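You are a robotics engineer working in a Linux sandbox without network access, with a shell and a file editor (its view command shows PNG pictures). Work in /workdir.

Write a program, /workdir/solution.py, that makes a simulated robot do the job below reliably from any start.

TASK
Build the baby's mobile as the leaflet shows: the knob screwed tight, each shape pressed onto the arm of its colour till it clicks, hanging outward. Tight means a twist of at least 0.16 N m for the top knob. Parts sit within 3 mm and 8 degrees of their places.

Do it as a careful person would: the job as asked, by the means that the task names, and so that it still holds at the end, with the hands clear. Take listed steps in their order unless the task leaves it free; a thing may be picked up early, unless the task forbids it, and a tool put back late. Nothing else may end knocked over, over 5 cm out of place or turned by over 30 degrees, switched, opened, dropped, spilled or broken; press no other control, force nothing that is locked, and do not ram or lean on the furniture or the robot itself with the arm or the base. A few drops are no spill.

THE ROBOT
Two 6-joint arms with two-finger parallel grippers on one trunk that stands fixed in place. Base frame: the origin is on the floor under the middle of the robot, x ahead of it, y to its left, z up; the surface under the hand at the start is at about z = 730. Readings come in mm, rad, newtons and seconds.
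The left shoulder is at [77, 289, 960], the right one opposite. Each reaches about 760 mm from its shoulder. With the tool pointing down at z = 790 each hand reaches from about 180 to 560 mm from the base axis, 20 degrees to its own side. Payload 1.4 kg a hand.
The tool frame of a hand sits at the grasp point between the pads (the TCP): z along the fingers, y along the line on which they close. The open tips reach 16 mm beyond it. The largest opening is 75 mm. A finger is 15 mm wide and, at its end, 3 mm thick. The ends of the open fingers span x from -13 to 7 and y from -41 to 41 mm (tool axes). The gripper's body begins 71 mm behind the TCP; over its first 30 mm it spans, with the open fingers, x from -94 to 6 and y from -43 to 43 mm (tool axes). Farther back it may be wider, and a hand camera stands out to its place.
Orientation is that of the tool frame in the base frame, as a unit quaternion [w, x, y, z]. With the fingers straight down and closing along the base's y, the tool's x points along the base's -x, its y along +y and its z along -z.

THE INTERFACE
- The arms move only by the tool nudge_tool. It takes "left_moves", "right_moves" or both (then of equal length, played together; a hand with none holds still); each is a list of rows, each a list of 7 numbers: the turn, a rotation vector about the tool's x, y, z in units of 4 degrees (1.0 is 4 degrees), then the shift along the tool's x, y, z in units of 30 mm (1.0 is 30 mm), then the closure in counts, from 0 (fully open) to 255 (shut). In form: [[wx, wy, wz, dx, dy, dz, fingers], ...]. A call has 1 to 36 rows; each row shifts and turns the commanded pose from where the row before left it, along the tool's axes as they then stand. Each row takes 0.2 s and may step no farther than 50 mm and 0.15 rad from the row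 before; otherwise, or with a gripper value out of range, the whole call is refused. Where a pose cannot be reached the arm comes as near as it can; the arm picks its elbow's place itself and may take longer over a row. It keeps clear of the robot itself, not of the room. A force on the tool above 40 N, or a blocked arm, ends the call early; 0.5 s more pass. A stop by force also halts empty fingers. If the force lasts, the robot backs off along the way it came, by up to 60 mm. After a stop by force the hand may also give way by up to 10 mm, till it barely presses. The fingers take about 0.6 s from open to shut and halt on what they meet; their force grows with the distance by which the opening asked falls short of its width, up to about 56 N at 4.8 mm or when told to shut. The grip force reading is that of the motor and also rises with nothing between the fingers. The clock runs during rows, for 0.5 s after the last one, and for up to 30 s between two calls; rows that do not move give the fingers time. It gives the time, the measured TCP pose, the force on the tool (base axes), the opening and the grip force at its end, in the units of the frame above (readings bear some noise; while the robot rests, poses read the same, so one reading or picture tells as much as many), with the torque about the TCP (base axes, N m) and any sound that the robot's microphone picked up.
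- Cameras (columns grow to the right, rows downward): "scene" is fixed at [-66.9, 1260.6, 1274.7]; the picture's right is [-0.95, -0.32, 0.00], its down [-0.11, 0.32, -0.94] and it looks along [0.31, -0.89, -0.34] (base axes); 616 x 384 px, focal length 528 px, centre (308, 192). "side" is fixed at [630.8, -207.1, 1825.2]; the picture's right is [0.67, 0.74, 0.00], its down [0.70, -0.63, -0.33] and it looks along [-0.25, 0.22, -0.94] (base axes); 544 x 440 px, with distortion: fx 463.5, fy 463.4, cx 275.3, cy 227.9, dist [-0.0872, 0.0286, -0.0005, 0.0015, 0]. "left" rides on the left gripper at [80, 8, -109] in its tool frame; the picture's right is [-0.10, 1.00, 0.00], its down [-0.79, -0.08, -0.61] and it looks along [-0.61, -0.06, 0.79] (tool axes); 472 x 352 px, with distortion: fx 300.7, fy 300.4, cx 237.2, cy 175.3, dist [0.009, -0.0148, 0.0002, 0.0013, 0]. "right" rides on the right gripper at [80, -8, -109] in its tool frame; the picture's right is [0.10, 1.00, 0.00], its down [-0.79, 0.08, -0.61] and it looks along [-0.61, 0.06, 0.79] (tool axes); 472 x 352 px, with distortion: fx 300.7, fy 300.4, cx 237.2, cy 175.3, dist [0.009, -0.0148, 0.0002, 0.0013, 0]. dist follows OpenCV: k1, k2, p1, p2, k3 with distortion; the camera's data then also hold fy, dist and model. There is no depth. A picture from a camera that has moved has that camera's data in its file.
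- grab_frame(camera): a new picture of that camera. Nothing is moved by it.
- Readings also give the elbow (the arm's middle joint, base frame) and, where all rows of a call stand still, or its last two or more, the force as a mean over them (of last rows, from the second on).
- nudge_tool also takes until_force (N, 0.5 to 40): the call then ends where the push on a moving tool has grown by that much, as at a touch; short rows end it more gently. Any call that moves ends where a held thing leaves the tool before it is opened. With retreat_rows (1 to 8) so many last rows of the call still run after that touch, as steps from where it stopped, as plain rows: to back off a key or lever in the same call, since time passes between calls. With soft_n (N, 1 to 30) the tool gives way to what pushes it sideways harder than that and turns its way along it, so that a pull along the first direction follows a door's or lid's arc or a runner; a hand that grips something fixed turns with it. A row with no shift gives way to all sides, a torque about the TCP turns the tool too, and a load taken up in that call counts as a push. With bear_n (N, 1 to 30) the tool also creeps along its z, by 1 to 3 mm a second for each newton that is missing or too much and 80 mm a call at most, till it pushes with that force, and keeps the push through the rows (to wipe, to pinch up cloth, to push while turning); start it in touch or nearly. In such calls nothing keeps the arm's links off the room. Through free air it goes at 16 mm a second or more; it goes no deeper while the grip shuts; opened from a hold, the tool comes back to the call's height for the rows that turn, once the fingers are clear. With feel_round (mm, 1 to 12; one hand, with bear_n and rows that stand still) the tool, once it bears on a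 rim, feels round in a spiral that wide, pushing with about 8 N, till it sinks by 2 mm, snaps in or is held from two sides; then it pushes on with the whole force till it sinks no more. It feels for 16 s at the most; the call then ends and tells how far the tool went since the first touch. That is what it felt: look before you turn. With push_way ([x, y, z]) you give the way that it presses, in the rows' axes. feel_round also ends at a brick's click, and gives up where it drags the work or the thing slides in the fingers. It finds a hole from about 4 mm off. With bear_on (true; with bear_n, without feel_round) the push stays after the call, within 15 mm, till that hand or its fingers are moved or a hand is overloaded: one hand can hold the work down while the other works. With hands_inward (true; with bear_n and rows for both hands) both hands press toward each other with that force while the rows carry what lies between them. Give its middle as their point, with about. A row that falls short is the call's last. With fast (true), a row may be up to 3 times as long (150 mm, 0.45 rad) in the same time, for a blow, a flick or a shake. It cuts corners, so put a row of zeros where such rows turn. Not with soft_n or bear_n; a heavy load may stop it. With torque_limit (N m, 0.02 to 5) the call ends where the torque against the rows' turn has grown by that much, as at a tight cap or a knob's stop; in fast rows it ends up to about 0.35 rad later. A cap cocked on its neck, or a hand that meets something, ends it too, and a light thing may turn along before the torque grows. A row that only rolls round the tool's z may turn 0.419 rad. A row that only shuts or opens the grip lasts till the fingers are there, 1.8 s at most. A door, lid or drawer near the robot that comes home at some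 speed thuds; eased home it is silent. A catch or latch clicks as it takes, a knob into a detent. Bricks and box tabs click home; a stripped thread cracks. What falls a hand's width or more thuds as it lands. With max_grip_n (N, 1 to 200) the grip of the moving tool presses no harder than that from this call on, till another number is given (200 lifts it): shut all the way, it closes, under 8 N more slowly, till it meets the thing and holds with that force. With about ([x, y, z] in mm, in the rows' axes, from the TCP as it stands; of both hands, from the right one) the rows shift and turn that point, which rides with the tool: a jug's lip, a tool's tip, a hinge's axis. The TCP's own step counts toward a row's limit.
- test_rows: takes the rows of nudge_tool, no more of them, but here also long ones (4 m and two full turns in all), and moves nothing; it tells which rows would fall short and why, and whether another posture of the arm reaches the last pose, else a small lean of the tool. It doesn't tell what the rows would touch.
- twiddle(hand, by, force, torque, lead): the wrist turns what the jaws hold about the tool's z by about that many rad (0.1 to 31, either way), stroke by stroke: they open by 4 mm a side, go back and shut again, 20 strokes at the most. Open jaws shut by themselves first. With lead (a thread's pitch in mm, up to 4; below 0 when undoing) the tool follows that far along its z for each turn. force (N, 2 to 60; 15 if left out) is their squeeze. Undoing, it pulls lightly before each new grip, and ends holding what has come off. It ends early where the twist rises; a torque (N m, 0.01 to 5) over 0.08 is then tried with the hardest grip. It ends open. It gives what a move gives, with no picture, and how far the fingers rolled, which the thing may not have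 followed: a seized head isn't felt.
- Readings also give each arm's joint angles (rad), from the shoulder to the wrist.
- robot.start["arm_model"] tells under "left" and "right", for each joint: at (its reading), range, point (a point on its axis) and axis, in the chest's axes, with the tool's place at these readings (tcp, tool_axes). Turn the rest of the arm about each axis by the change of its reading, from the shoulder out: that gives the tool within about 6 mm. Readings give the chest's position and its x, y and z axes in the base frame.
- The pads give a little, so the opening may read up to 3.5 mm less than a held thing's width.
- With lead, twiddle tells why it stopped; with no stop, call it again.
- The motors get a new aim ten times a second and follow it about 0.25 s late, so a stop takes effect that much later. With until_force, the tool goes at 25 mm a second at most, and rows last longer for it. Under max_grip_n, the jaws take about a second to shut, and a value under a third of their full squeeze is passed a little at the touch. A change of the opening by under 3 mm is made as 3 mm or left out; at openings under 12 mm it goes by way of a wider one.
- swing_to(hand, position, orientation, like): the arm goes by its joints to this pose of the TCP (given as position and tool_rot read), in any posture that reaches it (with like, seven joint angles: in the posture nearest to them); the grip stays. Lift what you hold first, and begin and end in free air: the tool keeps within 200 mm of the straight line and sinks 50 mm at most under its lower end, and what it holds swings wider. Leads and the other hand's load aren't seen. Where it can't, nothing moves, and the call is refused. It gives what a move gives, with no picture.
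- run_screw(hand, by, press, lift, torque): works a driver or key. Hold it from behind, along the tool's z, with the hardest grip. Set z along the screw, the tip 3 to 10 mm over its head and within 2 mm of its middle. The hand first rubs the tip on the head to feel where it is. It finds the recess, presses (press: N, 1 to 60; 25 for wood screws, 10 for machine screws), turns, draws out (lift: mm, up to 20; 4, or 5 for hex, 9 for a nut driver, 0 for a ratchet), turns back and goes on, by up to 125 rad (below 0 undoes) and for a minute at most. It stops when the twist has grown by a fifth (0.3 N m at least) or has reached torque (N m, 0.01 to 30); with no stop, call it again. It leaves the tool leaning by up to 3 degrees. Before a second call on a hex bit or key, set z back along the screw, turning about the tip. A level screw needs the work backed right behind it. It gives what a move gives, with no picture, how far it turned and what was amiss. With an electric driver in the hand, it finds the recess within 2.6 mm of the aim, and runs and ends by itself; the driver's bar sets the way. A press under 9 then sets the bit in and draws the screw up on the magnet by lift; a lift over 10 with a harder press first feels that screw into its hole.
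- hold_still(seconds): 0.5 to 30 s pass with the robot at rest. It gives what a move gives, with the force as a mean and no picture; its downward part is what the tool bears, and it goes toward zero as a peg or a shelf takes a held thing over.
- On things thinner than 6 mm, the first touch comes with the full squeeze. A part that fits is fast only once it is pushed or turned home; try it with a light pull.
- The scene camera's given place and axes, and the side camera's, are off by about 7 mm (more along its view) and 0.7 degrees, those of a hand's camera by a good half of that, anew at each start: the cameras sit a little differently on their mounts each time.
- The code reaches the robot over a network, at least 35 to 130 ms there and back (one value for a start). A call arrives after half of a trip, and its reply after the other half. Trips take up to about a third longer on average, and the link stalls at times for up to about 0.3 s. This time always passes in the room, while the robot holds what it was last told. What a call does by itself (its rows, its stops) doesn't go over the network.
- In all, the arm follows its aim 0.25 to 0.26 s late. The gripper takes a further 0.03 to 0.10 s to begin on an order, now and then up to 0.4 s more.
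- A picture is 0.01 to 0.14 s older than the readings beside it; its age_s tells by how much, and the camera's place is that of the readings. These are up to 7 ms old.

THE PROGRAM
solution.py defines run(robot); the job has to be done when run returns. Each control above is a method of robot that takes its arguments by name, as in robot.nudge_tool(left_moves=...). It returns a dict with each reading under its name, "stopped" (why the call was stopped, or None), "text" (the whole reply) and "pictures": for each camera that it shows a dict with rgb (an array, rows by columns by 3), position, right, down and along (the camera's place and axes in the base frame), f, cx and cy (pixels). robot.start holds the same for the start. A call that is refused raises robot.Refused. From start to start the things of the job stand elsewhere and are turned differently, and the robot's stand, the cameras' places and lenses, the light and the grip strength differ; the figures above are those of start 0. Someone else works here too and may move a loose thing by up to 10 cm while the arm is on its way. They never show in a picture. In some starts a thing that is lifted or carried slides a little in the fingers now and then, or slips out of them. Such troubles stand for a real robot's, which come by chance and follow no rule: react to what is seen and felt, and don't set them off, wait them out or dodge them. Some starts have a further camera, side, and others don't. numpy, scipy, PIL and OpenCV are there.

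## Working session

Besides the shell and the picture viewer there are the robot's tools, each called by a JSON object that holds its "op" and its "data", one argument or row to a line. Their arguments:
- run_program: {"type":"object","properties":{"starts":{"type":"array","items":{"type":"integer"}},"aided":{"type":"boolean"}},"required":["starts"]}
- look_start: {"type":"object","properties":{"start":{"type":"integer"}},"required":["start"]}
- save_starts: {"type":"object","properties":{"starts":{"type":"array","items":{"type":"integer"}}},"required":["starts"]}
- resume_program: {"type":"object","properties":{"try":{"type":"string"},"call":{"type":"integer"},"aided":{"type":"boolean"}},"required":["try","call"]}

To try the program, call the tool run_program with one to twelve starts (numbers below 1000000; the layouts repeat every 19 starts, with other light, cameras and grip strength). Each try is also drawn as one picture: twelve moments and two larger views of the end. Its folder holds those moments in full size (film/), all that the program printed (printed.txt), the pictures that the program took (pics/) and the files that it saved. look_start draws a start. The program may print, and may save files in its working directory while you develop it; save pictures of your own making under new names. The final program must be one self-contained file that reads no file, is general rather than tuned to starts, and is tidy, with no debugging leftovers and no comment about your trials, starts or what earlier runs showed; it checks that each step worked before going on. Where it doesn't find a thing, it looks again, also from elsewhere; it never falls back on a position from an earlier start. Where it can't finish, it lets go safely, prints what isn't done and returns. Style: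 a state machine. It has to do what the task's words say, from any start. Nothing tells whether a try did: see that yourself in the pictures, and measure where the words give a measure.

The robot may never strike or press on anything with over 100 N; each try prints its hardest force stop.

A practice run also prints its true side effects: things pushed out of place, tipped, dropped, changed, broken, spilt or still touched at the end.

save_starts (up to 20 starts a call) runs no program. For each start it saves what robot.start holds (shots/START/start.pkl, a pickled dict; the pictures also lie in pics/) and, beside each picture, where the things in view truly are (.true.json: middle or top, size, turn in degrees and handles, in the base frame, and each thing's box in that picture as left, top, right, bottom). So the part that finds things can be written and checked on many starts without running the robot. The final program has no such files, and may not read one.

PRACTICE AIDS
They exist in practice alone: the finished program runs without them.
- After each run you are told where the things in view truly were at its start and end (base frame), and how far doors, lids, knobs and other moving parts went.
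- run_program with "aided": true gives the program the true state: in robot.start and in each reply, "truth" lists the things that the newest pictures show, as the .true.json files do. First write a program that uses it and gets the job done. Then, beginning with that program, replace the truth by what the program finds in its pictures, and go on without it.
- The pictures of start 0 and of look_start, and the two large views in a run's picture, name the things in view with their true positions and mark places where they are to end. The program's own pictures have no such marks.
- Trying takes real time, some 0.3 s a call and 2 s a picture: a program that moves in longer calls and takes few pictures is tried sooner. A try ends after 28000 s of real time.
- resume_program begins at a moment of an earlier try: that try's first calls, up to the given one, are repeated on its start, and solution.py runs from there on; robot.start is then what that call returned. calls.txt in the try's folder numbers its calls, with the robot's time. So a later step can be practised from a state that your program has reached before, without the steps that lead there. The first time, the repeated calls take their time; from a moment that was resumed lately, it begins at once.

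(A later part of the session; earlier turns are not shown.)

```bash
mkdir -p /workdir/src && cd /workdir/src && cat > a_head.py <<'E'
"""Builds the table mobile: foot, mast, hub disc, three arms, top knob, six shapes.

The hands' cameras match mesh models of the parts to their pictures. One Kalman filter keeps the parts' poses together
with the errors of both arms, so that every picture also calibrates the arm that took it. A planner chooses grasps and
paths that are free of collisions, and a state machine takes each part from where it lies to its seat and checks it.
Lengths are in mm and angles in rad, unless a name says degrees. A pose is a 4 x 4 matrix.
"""
from collections import namedtuple
from functools import lru_cache

import cv2
import numpy as np
from scipy.spatial import ConvexHull, cKDTree
from scipy.spatial.transform import Rotation

# ---------------------------------------------------------------------------------------------------------------------
# Poses

AHEAD, LEFT, UP = np.eye(3)
DEGREE = np.pi / 180
norm = np.linalg.norm


def unit(vector):
    return np.asarray(vector, float) / norm(vector)


def frame(position=(0, 0, 0), turn=(0, 0, 0)):
    """The pose with this position and this turn, given as a rotation vector or as a matrix."""
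    pose, turn = np.eye(4), np.array(turn, float)
    pose[:3, :3] = turn if turn.ndim == 2 else cv2.Rodrigues(turn)[0]
    pose[:3, 3] = position
    return pose


def shift(x=0.0, y=0.0, z=0.0):
    return frame((x, y, z))


def spin(axis, degrees):
    return frame(turn=axis * degrees * DEGREE)


def inverse(pose):
    return frame(-pose[:3, 3] @ pose[:3, :3], pose[:3, :3].T)


def carried(pose, points):
    return points @ pose[:3, :3].T + pose[:3, 3]


def twist(pose):
    """Position and rotation vector of a pose, as six numbers."""
    return np.concatenate([pose[:3, 3], Rotation.from_matrix(pose[:3, :3]).as_rotvec()])


def untwist(six):
    return frame(six[:3], six[3:])


def between(start, end):
    return twist(inverse(start) @ end)


def adjoint(pose):
    """Takes a small twist given in the pose's own frame to the frame in which the pose is given."""
    (x, y, z), turn, out = pose[:3, 3], pose[:3, :3], np.zeros((6, 6))
    out[:3, :3] = out[3:, 3:] = turn
    out[:3, 3:] = np.array([[0, -z, y], [z, 0, -x], [-y, x, 0]]) @ turn
    return out


def swing(start, end):
    """The smallest turn that takes one direction to another."""
    start, end = unit(start), unit(end)
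    axis = np.cross(start, end)
    if norm(axis) < 1e-6:
        axis = np.cross(start, np.roll(start, 1) + (0.3, 0.5, 0.7))
    return frame(turn=unit(axis) * np.arccos(np.clip(start @ end, -1, 1)))


def turned(pose, turn, centre=None):
    """The pose after a turn given in the outer frame, about its own origin or about another centre."""
    centre = pose[:3, 3] if centre is None else np.asarray(centre, float)
    return frame(centre) @ turn @ frame(-centre) @ pose


def spread(across, along, tilt_degrees, yaw_degrees, axis=UP):
    """Covariance of a twist, from its deviations across and along an axis, and in tilt of it and yaw about it."""
    on, cov = np.outer(axis, axis), np.zeros((6, 6))
    cov[:3, :3] = across ** 2 * (np.eye(3) - on) + along ** 2 * on
    cov[3:, 3:] = (tilt_degrees ** 2 * (np.eye(3) - on) + yaw_degrees ** 2 * on) * DEGREE ** 2
    return cov


E
cat > b_kin.py <<'E'
# ---------------------------------------------------------------------------------------------------------------------
# The arms

SIDES = {"left": 1, "right": -1}
OTHER = {"left": "right", "right": "left"}
SHOULDERS = {side: np.array([60.0, 300.0 * sign, 960.0]) for side, sign in SIDES.items()}
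SHOULDER_OFFSET, UPPER_ARM, FOREARM, ELBOW_KINK, WRIST_LINK = 20.0, 264.0, np.hypot(60, 245), np.arctan2(60, 245), 74.0
WRIST_TO_TCP = np.array([44.0, 0.0, 166.3])
LINK_MASSES = np.array([1.4, 1.0, 0.47, 0.4, 0.6])
# The elbow stops short of its full stretch, where the force reading is of no use.
LOWEST = np.array([-2.0, -1.3, 0.5, -1.536, 0.035, -2.059])
HIGHEST = np.array([2.0, 2.05, 2.95, 1.536, 3.107, 2.059])
FULL_OPENING = 75.0


def arm_chain(side, joints):
    """A point on each joint's axis, the axes, and the tool's pose."""
    sign = SIDES[side]
    out = np.array([np.cos(joints[0]), -sign * np.sin(joints[0]), 0])
    across = np.array([-out[1], out[0], 0])
    pitch = joints[1] + joints[2] + joints[3]
    angles = np.array([joints[1], joints[1] + joints[2] - ELBOW_KINK, pitch, pitch + np.pi / 2])
    upper, fore, link, swivel = np.sin(angles)[:, None] * out + np.cos(angles)[:, None] * UP
    steps = [SHOULDERS[side], SHOULDER_OFFSET * out, UPPER_ARM * upper, FOREARM * fore, WRIST_LINK * link, 0 * UP]
    points = np.cumsum(steps, 0)
    z = link * np.sin(joints[4]) - sign * across * np.cos(joints[4])
    y = across * np.sin(joints[4]) + sign * link * np.cos(joints[4])
    cos, sin = np.cos(joints[5]), sign * np.sin(joints[5])
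    turn = np.stack([swivel * cos - y * sin, y * cos + swivel * sin, z], 1)
    axes = np.array([-sign * UP, across, across, across, -sign * swivel, -sign * z])
    return points, axes, frame(points[5] + turn @ WRIST_TO_TCP, turn)


def tool_pose(side, joints):
    return arm_chain(side, joints)[2]


def arm_joints(side, poses):
    """The joint angles for one pose of the tool or for an array of them; NaN where it is out of reach."""
    sign = SIDES[side]
    x, z = poses[..., :3, 0], poses[..., :3, 2]
    wrist = poses[..., :3, 3] - poses[..., :3, :3] @ WRIST_TO_TCP - SHOULDERS[side]
    heading = np.arctan2(wrist[..., 1], wrist[..., 0])
    cos, sin = np.cos(heading), np.sin(heading)
    pitch = np.arctan2(z[..., 0] * cos + z[..., 1] * sin, z[..., 2]) % (2 * np.pi)
    swivel = np.stack([np.cos(pitch) * cos, np.cos(pitch) * sin, -np.sin(pitch)], -1)
    sideways = np.arccos(np.clip(sign * (z[..., 0] * sin - z[..., 1] * cos), -1, 1))
    roll = np.arctan2(-sign * np.sum(np.cross(z, swivel) * x, -1), np.sum(swivel * x, -1))
    out = np.hypot(wrist[..., 0], wrist[..., 1]) - SHOULDER_OFFSET - WRIST_LINK * np.sin(pitch)
    up = wrist[..., 2] - WRIST_LINK * np.cos(pitch)
    bend = (out ** 2 + up ** 2 - UPPER_ARM ** 2 - FOREARM ** 2) / (2 * UPPER_ARM * FOREARM)
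    bend = np.arccos(np.where(np.abs(bend) < 1, bend, np.nan))
    lean = np.arctan2(out, up) - np.arctan2(FOREARM * np.sin(bend), UPPER_ARM + FOREARM * np.cos(bend))
    return np.stack([-sign * heading, lean, bend + ELBOW_KINK, pitch - lean - bend - ELBOW_KINK, sideways, roll], -1)


def leeway(joints):
    """How far the joints are from their nearest limit; below zero if they are beyond it."""
    return np.nan_to_num(np.minimum(joints - LOWEST, HIGHEST - joints).min(-1), nan=-1.0)


def weight_torques(side, joints):
    """The torques (N m) of the arm's own weight about its joints."""
    points, axes, tool = arm_chain(side, joints)
    centres = np.vstack([(points[1:4] + points[2:5]) / 2, points[4], points[4] + 70 * tool[:3, 2]])
    beyond = np.triu(np.ones((6, 5)), -1) * LINK_MASSES
    moment = beyond @ centres - beyond.sum(1)[:, None] * points
    return 9.81e-3 * (moment[:, 0] * axes[:, 1] - moment[:, 1] * axes[:, 0])


def camera_mount(side):
    """The pose of a hand's camera in the tool frame, as built."""
    sign = SIDES[side]
    axes = np.array([[-0.0975 * sign, 0.9952, 0], [-0.7873, -0.077 * sign, -0.6118], [-0.609, -0.0595 * sign, 0.791]])
    return frame((80, 7.65 * sign, -109), Rotation.from_matrix(axes.T).as_matrix())


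E
cat > c_mesh.py <<'E'
# ---------------------------------------------------------------------------------------------------------------------
# Meshes: a solid is a pair (vertices, triangles)


def ring(count, z, radius=None, flats=None):
    """Points round the z axis: on a circle, or on a hexagon with a flat toward +x."""
    angle = np.arange(count) * 2 * np.pi / count + np.pi / 6
    if flats is None:
        radius = radius / np.sqrt(np.cos(np.pi / count))
    else:
        radius = flats / 2 / np.cos((angle + np.pi / 6) % (np.pi / 3) - np.pi / 6)
    return np.stack([radius * np.cos(angle), radius * np.sin(angle), np.full(count, float(z))], 1)


def triangulate(points):
    """Ear clipping of a counter-clockwise polygon."""
    def area(a, b, c):
        return (b[0] - a[0]) * (c[1] - a[1]) - (b[1] - a[1]) * (c[0] - a[0])

    points, left, out = np.asarray(points).tolist(), list(range(len(points))), []
    while len(left) > 2:
        for k in range(len(left)):
            ear = left[k - 2], left[k - 1], left[k]
            a, b, c = (points[i] for i in ear)
            inside = (min(area(a, b, p), area(b, c, p), area(c, a, p)) > -1e-9
                      for p in (points[i] for i in left if i not in ear))
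            if area(a, b, c) > 1e-9 and not any(inside):
                break
        out.append(ear)
        del left[k - 1]
    return out


def loft(*rings, hollow=False):
    """A solid through rings of equal length. A hollow one joins the last ring to the first; else both are capped."""
    n, m = len(rings[0]), len(rings)
    faces = []
    for k in range(m if hollow else m - 1):
        for i in range(n):
            a, b, c, d = k * n + i, k * n + (i + 1) % n, (k + 1) % m * n + (i + 1) % n, (k + 1) % m * n + i
            faces += [(a, b, c), (a, c, d)]
    if not hollow:
        faces += [(c, b, a) for a, b, c in triangulate(rings[0][:, :2])]
        faces += [tuple((m - 1) * n + i for i in ear) for ear in triangulate(rings[-1][:, :2])]
    return np.concatenate(rings), np.array(faces)


def prism(outline, z0, z1):
    outline = np.array(outline, float)
    if cv2.contourArea(outline.astype(np.float32), True) < 0:
        outline = outline[::-1]
    return loft(*(np.column_stack([outline, np.full(len(outline), z)]) for z in (z0, z1)))


def box(x0, x1, y0, y1, z0, z1):
    return prism([(x0, y0), (x1, y0), (x1, y1), (x0, y1)], z0, z1)


def cylinder(radius, z0, z1, count=12):
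    return loft(ring(count, z0, radius), ring(count, z1, radius))


def put(pose, solid):
    return carried(pose, solid[0]), solid[1]


class Model:
    """A mesh of (solid, colour) pieces, with samples along its edges and a cloud of points on its surface.

    Beyond round_from, the model's facets stand for a body of revolution, and so tell nothing of its yaw.
    """

    def __init__(self, pieces, spacing=2.5, round_from=np.inf, yaw_period=360):
        offsets = np.cumsum([0] + [len(solid[0]) for solid, _ in pieces])
        self.verts = np.concatenate([solid[0] for solid, _ in pieces])
        self.faces = np.concatenate([solid[1] + offset for (solid, _), offset in zip(pieces, offsets)])
        self.colours = np.concatenate([[COLOURS.index(colour)] * len(solid[1]) for solid, colour in pieces])
        self.main_colour = COLOURS.index(pieces[0][1])
        self.yaw_period = yaw_period
        corners = self.verts[self.faces]
        normals = np.cross(corners[:, 1] - corners[:, 0], corners[:, 2] - corners[:, 0])
        areas = norm(normals, axis=1) / 2
        self.normals = normals / np.maximum(2 * areas[:, None], 1e-9)
        volumes = np.sum(normals * corners[:, 0], 1)
        self.mass_centre = volumes @ corners.sum(1) / (4 * volumes.sum())
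        self.middle = (self.verts.min(0) + self.verts.max(0)) / 2
        self.radius = norm(self.verts - self.middle, axis=1).max()
        self.sample_edges(spacing)
        self.round = norm(self.points[:, :2], axis=1) >= round_from
        random = np.random.default_rng(0)
        count = int(min(areas.sum() / 12, 1200))
        self.cloud_faces = random.choice(len(areas), count, p=areas / areas.sum())
        self.cloud = np.einsum("nk,nki->ni", random.dirichlet(np.ones(3), count), corners[self.cloud_faces])
        self.shell = np.concatenate([self.cloud, self.points[self.sharp], self.verts])

    def sample_edges(self, spacing):
        owner = {(face[i - 1], face[i]): k for k, face in enumerate(self.faces.tolist()) for i in range(3)}
        edges = np.array([(i, j, k, owner[j, i]) for (i, j), k in owner.items() if i < j])
        flatness = np.sum(self.normals[edges[:, 2]] * self.normals[edges[:, 3]], 1)
        edges, flatness = edges[flatness < 0.9999], flatness[flatness < 0.9999]
        along = self.verts[edges[:, 1]] - self.verts[edges[:, 0]]
        length = norm(along, axis=1)
        count = np.maximum(1, np.round(length / spacing)).astype(int)
        index = np.repeat(np.arange(len(edges)), count)
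        part = np.concatenate([(np.arange(n) + 0.5) / n for n in count])
        self.points = self.verts[edges[index, 0]] + along[index] * part[:, None]
        self.steps = (along / count[:, None])[index]
        self.sides = edges[index, 2:]
        self.sharp = flatness[index] < 0.8

    @lru_cache(maxsize=None)
    def rests(self):
        """The poses in which the model lies steadily on the plane z = 0."""
        hull, found = ConvexHull(self.verts), []
        heights = -(hull.equations[:, :3] @ self.mass_centre + hull.equations[:, 3])
        for k in np.argsort(heights):
            down = hull.equations[k, :3]
            pose = shift(z=-hull.equations[k, 3]) @ swing(down, -UP)
            points, centre = carried(pose, self.verts), carried(pose, self.mass_centre)
            footprint = cv2.convexHull(points[points[:, 2] < 0.3, :2].astype(np.float32))
            alike = (abs(down[2] + other[2, 2]) < 0.1 if self.yaw_period < 360 else down @ other[2, :3] < -0.98
                     for other in found)
            if cv2.pointPolygonTest(footprint, centre[:2].tolist(), True) > 0.05 * heights[k] and not any(alike):
                found.append(pose)
        return found


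def first_hit(rays, verts, faces):
    """For rays (x / z, y / z) and a mesh in a camera's frame, the depth at which each ray meets it, or infinity."""
    a, b, c = verts[faces].transpose(1, 0, 2)
    sides = np.stack([np.cross(b, c), np.cross(c, a), np.cross(a, b)])
    volume = np.sum(a * sides[0], 1)
    front = (volume < -1e-9) & (np.maximum(np.maximum(a[:, 2], b[:, 2]), c[:, 2]) > 0)
    if not front.any():
        return np.full(len(rays), np.inf)
    weights = np.column_stack([rays, np.ones(len(rays))]) @ (sides[:, front] / volume[front, None]).transpose(0, 2, 1)
    return 1 / np.maximum(np.where(weights.min(0) >= 0, weights.sum(0), 0).max(1), 1e-12)


# ---------------------------------------------------------------------------------------------------------------------
# The things

COLOURS = ["dark", "green", "wood", "white", "pink", "red", "orange", "yellow", "teal", "blue", "purple", "steel"]
TABLE_Z, BOARD_Z = 730.0, 739.0
BOARD_HALF = np.array([460.0, 170.0])
POSTS = [(x, y) for x in (215, 300, 385) for y in (-35, 95)]
POST_HEIGHT = 85.0
FOOT_RADIUS, BOSS_RADIUS, BOSS_TOP, SOCKET_DEPTH = 62.0, 22.2, 42.0, 30.0
MAST_SHOULDER, SPIGOT_TOP, STUD_TOP = 160.0, 196.0, 210.0
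DISC_RADIUS, DISC_HEIGHT, ARM_HEIGHT, PIN_RADIUS, PIN_TOP = 26.0, 8.0, 9.0, 105.0, 19.0
KNOB_RADIUS, KNOB_HEIGHT, CAP_RADIUS, CAP_HEIGHT = 14.6, 25.0, 9.0, 12.5
# The arms from the lowest to the highest, each with its colours toward +x and -x, and its yaw in degrees.
ARMS = {"yellow/blue arm": ("yellow", "blue", 180), "pink/teal arm": ("pink", "teal", 240),
        "orange/purple arm": ("orange", "purple", 300)}
SHAPES = {"cloud": "blue", "fish": "teal", "moon": "purple", "star": "yellow", "heart": "pink", "sun": "orange"}
PARTS = ["foot", "mast", "disc", *ARMS, "knob", *SHAPES]


def arc(radius, start, end, count, centre=(0, -53.9)):
    angle = np.linspace(start, end, count) * DEGREE
    return np.column_stack([radius * np.cos(angle), radius * np.sin(angle)]) + centre


def plate_outline(shape):
    """The outline of a shape's plate in y and z, with the origin in the mouth of its cap."""
    if shape in ("star", "sun"):
        points, outer, inner = (5, 27.6, 13.8) if shape == "star" else (10, 26.7, 20.0)
        return arc(np.tile([outer, inner], points), 90, 450 - 180 / points, 2 * points)
    if shape == "heart":
        t = np.arange(28) * 2 * np.pi / 28
        rise = 13 * np.cos(t) - 5 * np.cos(2 * t) - 2 * np.cos(3 * t) - np.cos(4 * t)
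        return np.column_stack([26.2 * np.sin(t) ** 3, 1.61 * rise - 49.8])
    if shape == "moon":
        return np.concatenate([arc(25.8, 55.3, 304.7, 17, (-0.2, -53.9)), arc(21.2, 252, 108, 9, (14.4, -53.9))])
    if shape == "cloud":
        half = np.array([(3.5, -31.8), (7.5, -33.1), (12.8, -38.5), (17.6, -40.7), (22.4, -44.4), (27.1, -50.0),
                         (27.9, -57.0), (24.1, -62.8), (16.3, -64.6)])
        return np.concatenate([half, half[::-1] * (-1, 1)])
    return [(27.7, -49.2), (21.1, -39.9), (10.8, -34.9), (-3.0, -34.1), (-15.2, -46.0), (-27.7, -37.4), (-27.7, -60.1),
            (-15.1, -52.1), (-2.6, -62.5), (10.9, -63.1), (21.3, -57.5)]


def build_models():
    foot = [ring(48, z, radius) for z, radius in ((0, 62), (22.7, 62), (25.1, 59.7), (25.1, 22.2), (41, 22.2), (42, 21.2))]
    socket = [ring(48, z, flats=flats) for z, flats in ((42, 23.5), (39.6, 20.7), (0, 20.7))]
    mast = [ring(6, z, flats=flats) for z, flats in ((0, 20.1), (160, 20.1), (160, 14.1), (196, 14.1))]
    disc = [ring(36, 0, 26), ring(36, 8, 26), ring(36, 8, flats=14.4), ring(36, 0, flats=14.4)]
    hub = [ring(6, z, flats=flats) for z, flats in ((0, 32.4), (9.1, 32.4), (9.1, 14.4), (0, 14.4))]
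    knob = [ring(24, z, radius) for z, radius in ((0, 11.1), (4.8, 14.5), (19, 14.5), (25, 10.1))]
    posts = [(put(shift(x, y), solid), "wood") for x, y in POSTS
             for solid in (cylinder(8.1, 0, POST_HEIGHT), cylinder(2.4, POST_HEIGHT, 96, 6))]
    models = {
        "board": Model([(box(-456, 456, -166, 166, -0.1, 0), "green")] + posts, 8),
        "leaflet": Model([(put(spin(LEFT, 27), box(0, 2, -210, 210, 0, 297)), "white")], 10),
        "foot": Model([(loft(*foot, *socket, hollow=True), "white")], 6, 15, 60),
        "mast": Model([(loft(*mast), "wood"), (cylinder(2.5, 196, STUD_TOP), "steel")], 3, yaw_period=60),
        "disc": Model([(loft(*disc, hollow=True), "white")], 3.5, 15, 60),
        "knob": Model([(loft(*knob), "red")], 3, 0, 15)}
    for name, (ahead, behind, _) in ARMS.items():
        bars = [(box(16.2, 115, -8.9, 8.9, 0, 9.1), ahead), (box(-115, -16.2, -8.9, 8.9, 0, 9.1), behind)]
        pins = [(put(shift(x), cylinder(2.7, 9.1, PIN_TOP)), "wood") for x in (PIN_RADIUS, -PIN_RADIUS)]
        models[name] = Model(bars + [(loft(*hub, hollow=True), "wood")] + pins, 3)
    upright = frame(turn=[[0, 0, 1], [1, 0, 0], [0, 1, 0]])
    for name, colour in SHAPES.items():
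        solids = [cylinder(CAP_RADIUS, 0, CAP_HEIGHT, 18), box(7, 22.7, -3.9, 3.9, 5.6, 11.9),
                  box(15.8, 22.2, -2.8, 2.8, -45.6, 6), put(upright, prism(plate_outline(name), 15.3, 22.8))]
        models[name] = Model([(solid, colour) for solid in solids], 2)
    return models


MODELS = build_models()
# Sections through a finger from its root to its tip: z, the x of its back and front, the y of its inside and outside.
FINGER = [(-56, -95, 8.6, 2.0, 23.5), (-48.2, -66, 7.1, 2.4, 22.7), (-17.8, -35.8, 7.3, 1.1, 10.2),
          (-10.9, -28.4, 7.0, 0.7, 7.5), (4, -15.6, 7.0, 0.0, 4.6), (16, -4.2, 6.6, 0.0, 2.8)]


def finger_sections(opening, sign):
    sections = [np.array([(back, inner, z), (front, inner, z), (front, outer, z), (back, outer, z)])
                for z, back, front, inner, outer in FINGER]
    return [((section + (0, opening / 2, 0)) * (1, sign, 1))[::sign] for section in sections]


@lru_cache(maxsize=None)
def gripper_model(opening):
    """What a camera sees of a gripper whose fingers are this far apart."""
    fingers = [loft(*finger_sections(opening, sign)) for sign in (1, -1)]
    body = [box(-95, 10, -50, 50, -90, -56), put(shift(-44), cylinder(30, -200, -90, 8))]
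    return Model([(solid, "dark") for solid in fingers + body], 3)


E
cat > d_est.py <<'E'
# ---------------------------------------------------------------------------------------------------------------------
# What is known: a Kalman filter over the things' poses and the arms' errors

SLACK = spread(0.7, 0.7, 0.14, 0.14)
PLAY = spread(0.2, 0.2, 0.05, 0.05)


class World:
    """Each entry of the state has six numbers: a twist on a pose, or an amount for each joint of an arm.

    A thing's pose is kept relative to its parent: None for the room, a side for a hand, or another thing. An arm's
    true pose follows from its readings by the errors of its base, its joints' offsets, their sag under weight and a
    slack that stands for all the rest and is forgotten as the arm moves on.
    """

    def __init__(self):
        errors = [(side, error) for side in SIDES for error in ("base", "offset", "sag", "slack", "camera")]
        self.slot = {key: slice(6 * k, 6 * k + 6) for k, key in enumerate(errors + list(MODELS))}
        self.cov = np.zeros((6 * len(self.slot),) * 2)
        self.value, self.parent, self.joints, self.opening = {}, {}, {}, {}
        self.clutter = []
        for side in SIDES:
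            base_spread = np.diag(np.array([9, 4, 6, 0.3 * DEGREE, 0.5 * DEGREE, 0.3 * DEGREE]) ** 2)
            self.reset((side, "base"), frame((0, 0, -2.5), LEFT * -0.7 * DEGREE), base_spread)
            self.reset((side, "offset"), np.zeros(6), np.diag((np.array([0.7, 0.9, 1.2, 2.3, 2.3, 2.3]) * DEGREE) ** 2))
            self.reset((side, "sag"), np.array([0, 0.03, 0.06, 0.5, 1.1, 0]) * DEGREE,
                       np.diag((np.array([0, 0.04, 0.1, 0.4, 0.5, 0]) * DEGREE) ** 2))
            self.reset((side, "slack"), np.eye(4), SLACK)
            self.reset((side, "camera"), camera_mount(side), spread(2.6, 5, 0.3, 0.3))
            self.parent[side, "camera"] = side

    def __contains__(self, name):
        return name in self.parent

    def things(self):
        return [name for name in MODELS if name in self]

    def children(self, parent):
        return [name for name in self.things() if self.parent[name] == parent]

    def root(self, name):
        """The thing that this one is built on, or itself."""
        return self.root(self.parent[name]) if self.parent[name] in MODELS else name

    def reset(self, key, value, cov):
        slot = self.slot[key]
        self.value[key] = value
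        self.cov[slot], self.cov[:, slot] = 0, 0
        self.cov[slot, slot] = cov

    def add(self, name, parent, pose, cov):
        self.parent[name] = parent
        self.reset(name, pose, cov)

    def forget(self, name):
        for child in self.children(name):
            self.forget(child)
        self.parent.pop(name, None)

    def loosen(self, key, cov):
        self.cov[self.slot[key], self.slot[key]] += cov

    def read(self, side, joints, opening):
        """Takes in an arm's new readings."""
        travel = norm(joints - self.joints.get(side, joints))
        self.joints[side], self.opening[side] = joints, opening
        if travel > 0.002:
            key, kept = (side, "slack"), np.exp(-travel / 0.7)
            self.value[key] = untwist(kept * twist(self.value[key]))
            self.cov[self.slot[key]] *= kept
            self.cov[:, self.slot[key]] *= kept
            self.loosen(key, (1 - kept ** 2) * SLACK + min(1.0, travel / 0.03) * PLAY)

    def base(self, side):
        return frame(SHOULDERS[side]) @ self.value[side, "base"] @ frame(-SHOULDERS[side])

    def bend(self, side, joints):
        return self.value[side, "offset"] + self.value[side, "sag"] * weight_torques(side, joints)

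    def joints_for(self, side, pose):
        """The readings at which the tool truly has this pose."""
        true = arm_joints(side, inverse(self.base(side)) @ pose @ inverse(self.value[side, "slack"]))
        return true - self.bend(side, true - self.value[side, "offset"])

    def rough_joints(self, side, poses):
        """As joints_for, for an array of poses and to within a degree."""
        return arm_joints(side, inverse(self.base(side)) @ poses) - self.bend(side, self.joints[side])

    def chain(self, side, joints):
        """Where the joints and the tool truly are at these readings."""
        base = self.base(side)
        points, axes, tool = arm_chain(side, joints + self.bend(side, joints))
        return carried(base, points), axes @ base[:3, :3].T, base @ tool @ self.value[side, "slack"]

    def pose(self, key):
        if key is None:
            return np.eye(4)
        if key in SIDES:
            return self.chain(key, self.joints[key])[2]
        return self.pose(self.parent[key]) @ self.value[key]

    def relative(self, viewer, key):
        return inverse(self.pose(viewer)) @ self.pose(key)

    def slope(self, key):
        """How the pose of a thing, a tool or a camera changes with the state, as a twist in its own frame."""
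        slope = np.zeros((6, len(self.cov)))
        if key in SIDES:
            points, axes, tool = self.chain(key, self.joints[key])
            by_joint = adjoint(inverse(tool)) @ np.hstack([np.cross(points, axes), axes]).T
            slope[:, self.slot[key, "base"]] = adjoint(inverse(tool) @ self.base(key) @ frame(SHOULDERS[key]))
            slope[:, self.slot[key, "offset"]] = by_joint
            slope[:, self.slot[key, "sag"]] = by_joint * weight_torques(key, self.joints[key])
            slope[:, self.slot[key, "slack"]] = np.eye(6)
        elif key is not None:
            slope = adjoint(inverse(self.value[key])) @ self.slope(self.parent[key])
            slope[:, self.slot[key]] = np.eye(6)
        return slope

    def relative_slope(self, viewer, key):
        return self.slope(key) - adjoint(self.relative(key, viewer)) @ self.slope(viewer)

    def doubt(self, viewer, key):
        """The covariance of one pose as seen from another."""
        slope = self.relative_slope(viewer, key)
        return slope @ self.cov @ slope.T

    def attach(self, name, parent, cov):
        """From now on the thing moves with another parent; cov tells how far it may have shifted in the change."""
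        slope, pose, slot = self.relative_slope(parent, name), self.relative(parent, name), self.slot[name]
        self.cov[slot] = slope @ self.cov
        self.cov[:, slot] = self.cov @ slope.T
        self.parent[name], self.value[name] = parent, pose
        self.loosen(name, cov)

    def observe(self, viewer, key, pose, information, gradient=np.zeros(6)):
        """Takes in a measurement of one pose as seen from another: the Hessian and gradient of its cost near pose."""
        before, change = dict(self.value), np.zeros(len(self.cov))
        for _ in range(3):
            slope = self.relative_slope(viewer, key)
            reach = self.cov @ slope.T
            gain = reach @ np.linalg.inv(np.eye(6) + information @ slope @ reach)
            change = -gain @ (gradient + information @ (between(pose, self.relative(viewer, key)) - slope @ change))
            for entry, value in before.items():
                step = change[self.slot[entry]]
                self.value[entry] = value + step if value.ndim == 1 else value @ untwist(step)
        self.cov -= gain @ information @ reach.T
        self.cov = (self.cov + self.cov.T) / 2

    def ground(self, points):
        """The height of the board or the table under each point."""
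        on_board = (np.abs(carried(inverse(self.value["board"]), points)[..., :2]) < BOARD_HALF).all(-1)
        return np.where(on_board, BOARD_Z, TABLE_Z)


E
cd .. && cat src/a_head.py src/b_kin.py src/c_mesh.py src/d_est.py > /tmp/t.py && cat >> /tmp/t.py <<'E'
import sys,time; sys.path.insert(0,'dev')
import base1
np.set_printoptions(precision=2,suppress=True)
exec(open('dev/km2.py').read().split("def axes")[1].split("def fit")[0].join(["def axes",""]),base1.__dict__)
for side in SIDES:
    q=np.array([.3,.5,1.4,.9,1.1,.7]);p,R=base1.fk(side,q);T=tool_pose(side,q)
    print(np.abs(T[:3,3]-p).max(),np.abs(T[:3,:3]-R).max(),arm_joints(side,T),weight_torques(side,q),base1.grav(side,q))
w=World();w.read('left',q,75);w.add('foot',None,frame((400,0,739),(0,0,1)),np.eye(6))
S=w.relative_slope(('left','camera'),'foot');d=np.random.default_rng(0).normal(0,1e-5,len(w.cov));T0=w.relative(('left','camera'),'foot')
for k,v in list(w.value.items()): s=d[w.slot[k]];w.value[k]=v+s if v.ndim==1 else v@untwist(s)
print(between(T0,w.relative(('left','camera'),'foot'))*1e4,S@d*1e4)
for n,m in MODELS.items(): print(n,len(m.faces),len(m.points),len(m.shell),[r[2].round(2).tolist() for r in m.rests()] if n in PARTS else '')
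E
OMP_NUM_THREADS=1 python3 /tmp/t.py
```

```text
1.1368683772161603e-13 1.1102230246251565e-16 [0.3 0.5 1.4 0.9 1.1 0.7] [-0.    9.21  5.28  0.42  0.18  0.  ] [ 0.    9.21  5.28  0.42  0.18 -0.  ]
1.1368683772161603e-13 1.1102230246251565e-16 [0.3 0.5 1.4 0.9 1.1 0.7] [0.   9.21 5.28 0.42 0.18 0.  ] [ 0.    9.21  5.28  0.42  0.18 -0.  ]
[ -65.03  470.11 -275.66    1.12    0.2     0.19] [ -65.02  470.09 -275.69    1.12    0.2     0.19]
board 396 1672 2304 
leaflet 12 292 1500 
foot 864 912 2064 [[0.0, 0.0, 1.0, 0.0], [-0.0, -0.0, -1.0, 42.0], [0.56, -0.83, 0.0, 61.93]]
mast 88 558 1700 [[0.5, -0.87, 0.0, 10.05], [0.0, 0.0, 1.0, 0.0]]
disc 288 228 765 [[0.0, 0.0, 1.0, 0.0], [-0.0, -0.0, -1.0, 8.0], [0.57, -0.82, 0.0, 25.95]]
knob 188 312 398 [[0.0, 0.0, 1.0, 0.0], [-0.0, -0.0, -1.0, 25.0], [-0.92, -0.38, -0.0, 14.44], [0.64, -0.49, -0.59, 22.86], [-0.75, 0.31, 0.58, 9.03]]
yellow/blue arm 160 600 1816 [[0.0, 0.0, 1.0, 0.0], [0.0, 0.53, -0.85, 17.59], [0.0, -0.53, -0.85, 17.59], [-0.0, -0.0, -1.0, 19.0], [0.08, 1.0, 0.0, 18.64], [-0.08, -1.0, 0.0, 18.64]]
pink/teal arm 160 600 1816 [[0.0, 0.0, 1.0, 0.0], [0.0, 0.53, -0.85, 17.59], [0.0, -0.53, -0.85, 17.59], [-0.0, -0.0, -1.0, 19.0], [0.08, 1.0, 0.0, 18.64], [-0.08, -1.0, 0.0, 18.64]]
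orange/purple arm 160 600 1816 [[0.0, 0.0, 1.0, 0.0], [0.0, 0.53, -0.85, 17.59], [0.0, -0.53, -0.85, 17.59], [-0.0, -0.0, -1.0, 19.0], [0.08, 1.0, 0.0, 18.64], [-0.08, -1.0, 0.0, 18.64]]
cloud 160 588 1086 [[-1.0, 0.0, 0.0, 22.8], [0.94, 0.0, 0.35, 8.36], [-0.23, -0.91, -0.34, 12.75], [-0.23, 0.91, -0.34, 12.75], [-0.04, 0.0, -1.0, 12.88]]
fish 132 572 1055 [[-1.0, -0.0, -0.0, 22.73], [0.93, 0.02, 0.36, 8.35], [-0.22, -0.91, -0.35, 12.86], [-0.22, 0.88, -0.42, 13.47], [-0.04, 0.0, -1.0, 12.88]]
moon 192 628 1069 [[-1.0, 0.0, 0.0, 22.8], [0.94, 0.19, 0.27, 8.73], [-0.23, 0.92, -0.33, 12.63], [0.0, 0.97, -0.26, 12.0], [0.31, -0.95, 0.0, 9.06]]
star 128 588 1108 [[-1.0, 0.0, 0.0, 22.8], [0.95, 0.0, 0.3, 8.51], [-0.22, 0.91, -0.35, 12.86], [-0.22, -0.91, -0.35, 12.86], [-0.04, 0.0, -1.0, 12.88]]
heart 200 632 1138 [[-1.0, 0.0, 0.0, 22.8], [0.9, -0.31, 0.29, 8.57], [0.9, 0.31, 0.29, 8.57], [0.95, -0.0, 0.3, 8.52], [-0.22, -0.9, -0.38, 13.06], [-0.22, 0.9, -0.38, 13.06], [0.0, -0.96, -0.29, 12.35], [0.0, 0.96, -0.29, 12.35], [-0.04, 0.0, -1.0, 12.88]]
sun 168 648 1285 [[-1.0, 0.0, 0.0, 22.8], [0.96, -0.0, 0.29, 8.55], [-0.23, 0.91, -0.34, 12.74], [-0.23, -0.91, -0.34, 12.74], [0.0, -0.96, -0.27, 12.11], [0.0, 0.96, -0.27, 12.11], [-0.04, 0.0, -1.0, 12.88]]
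```

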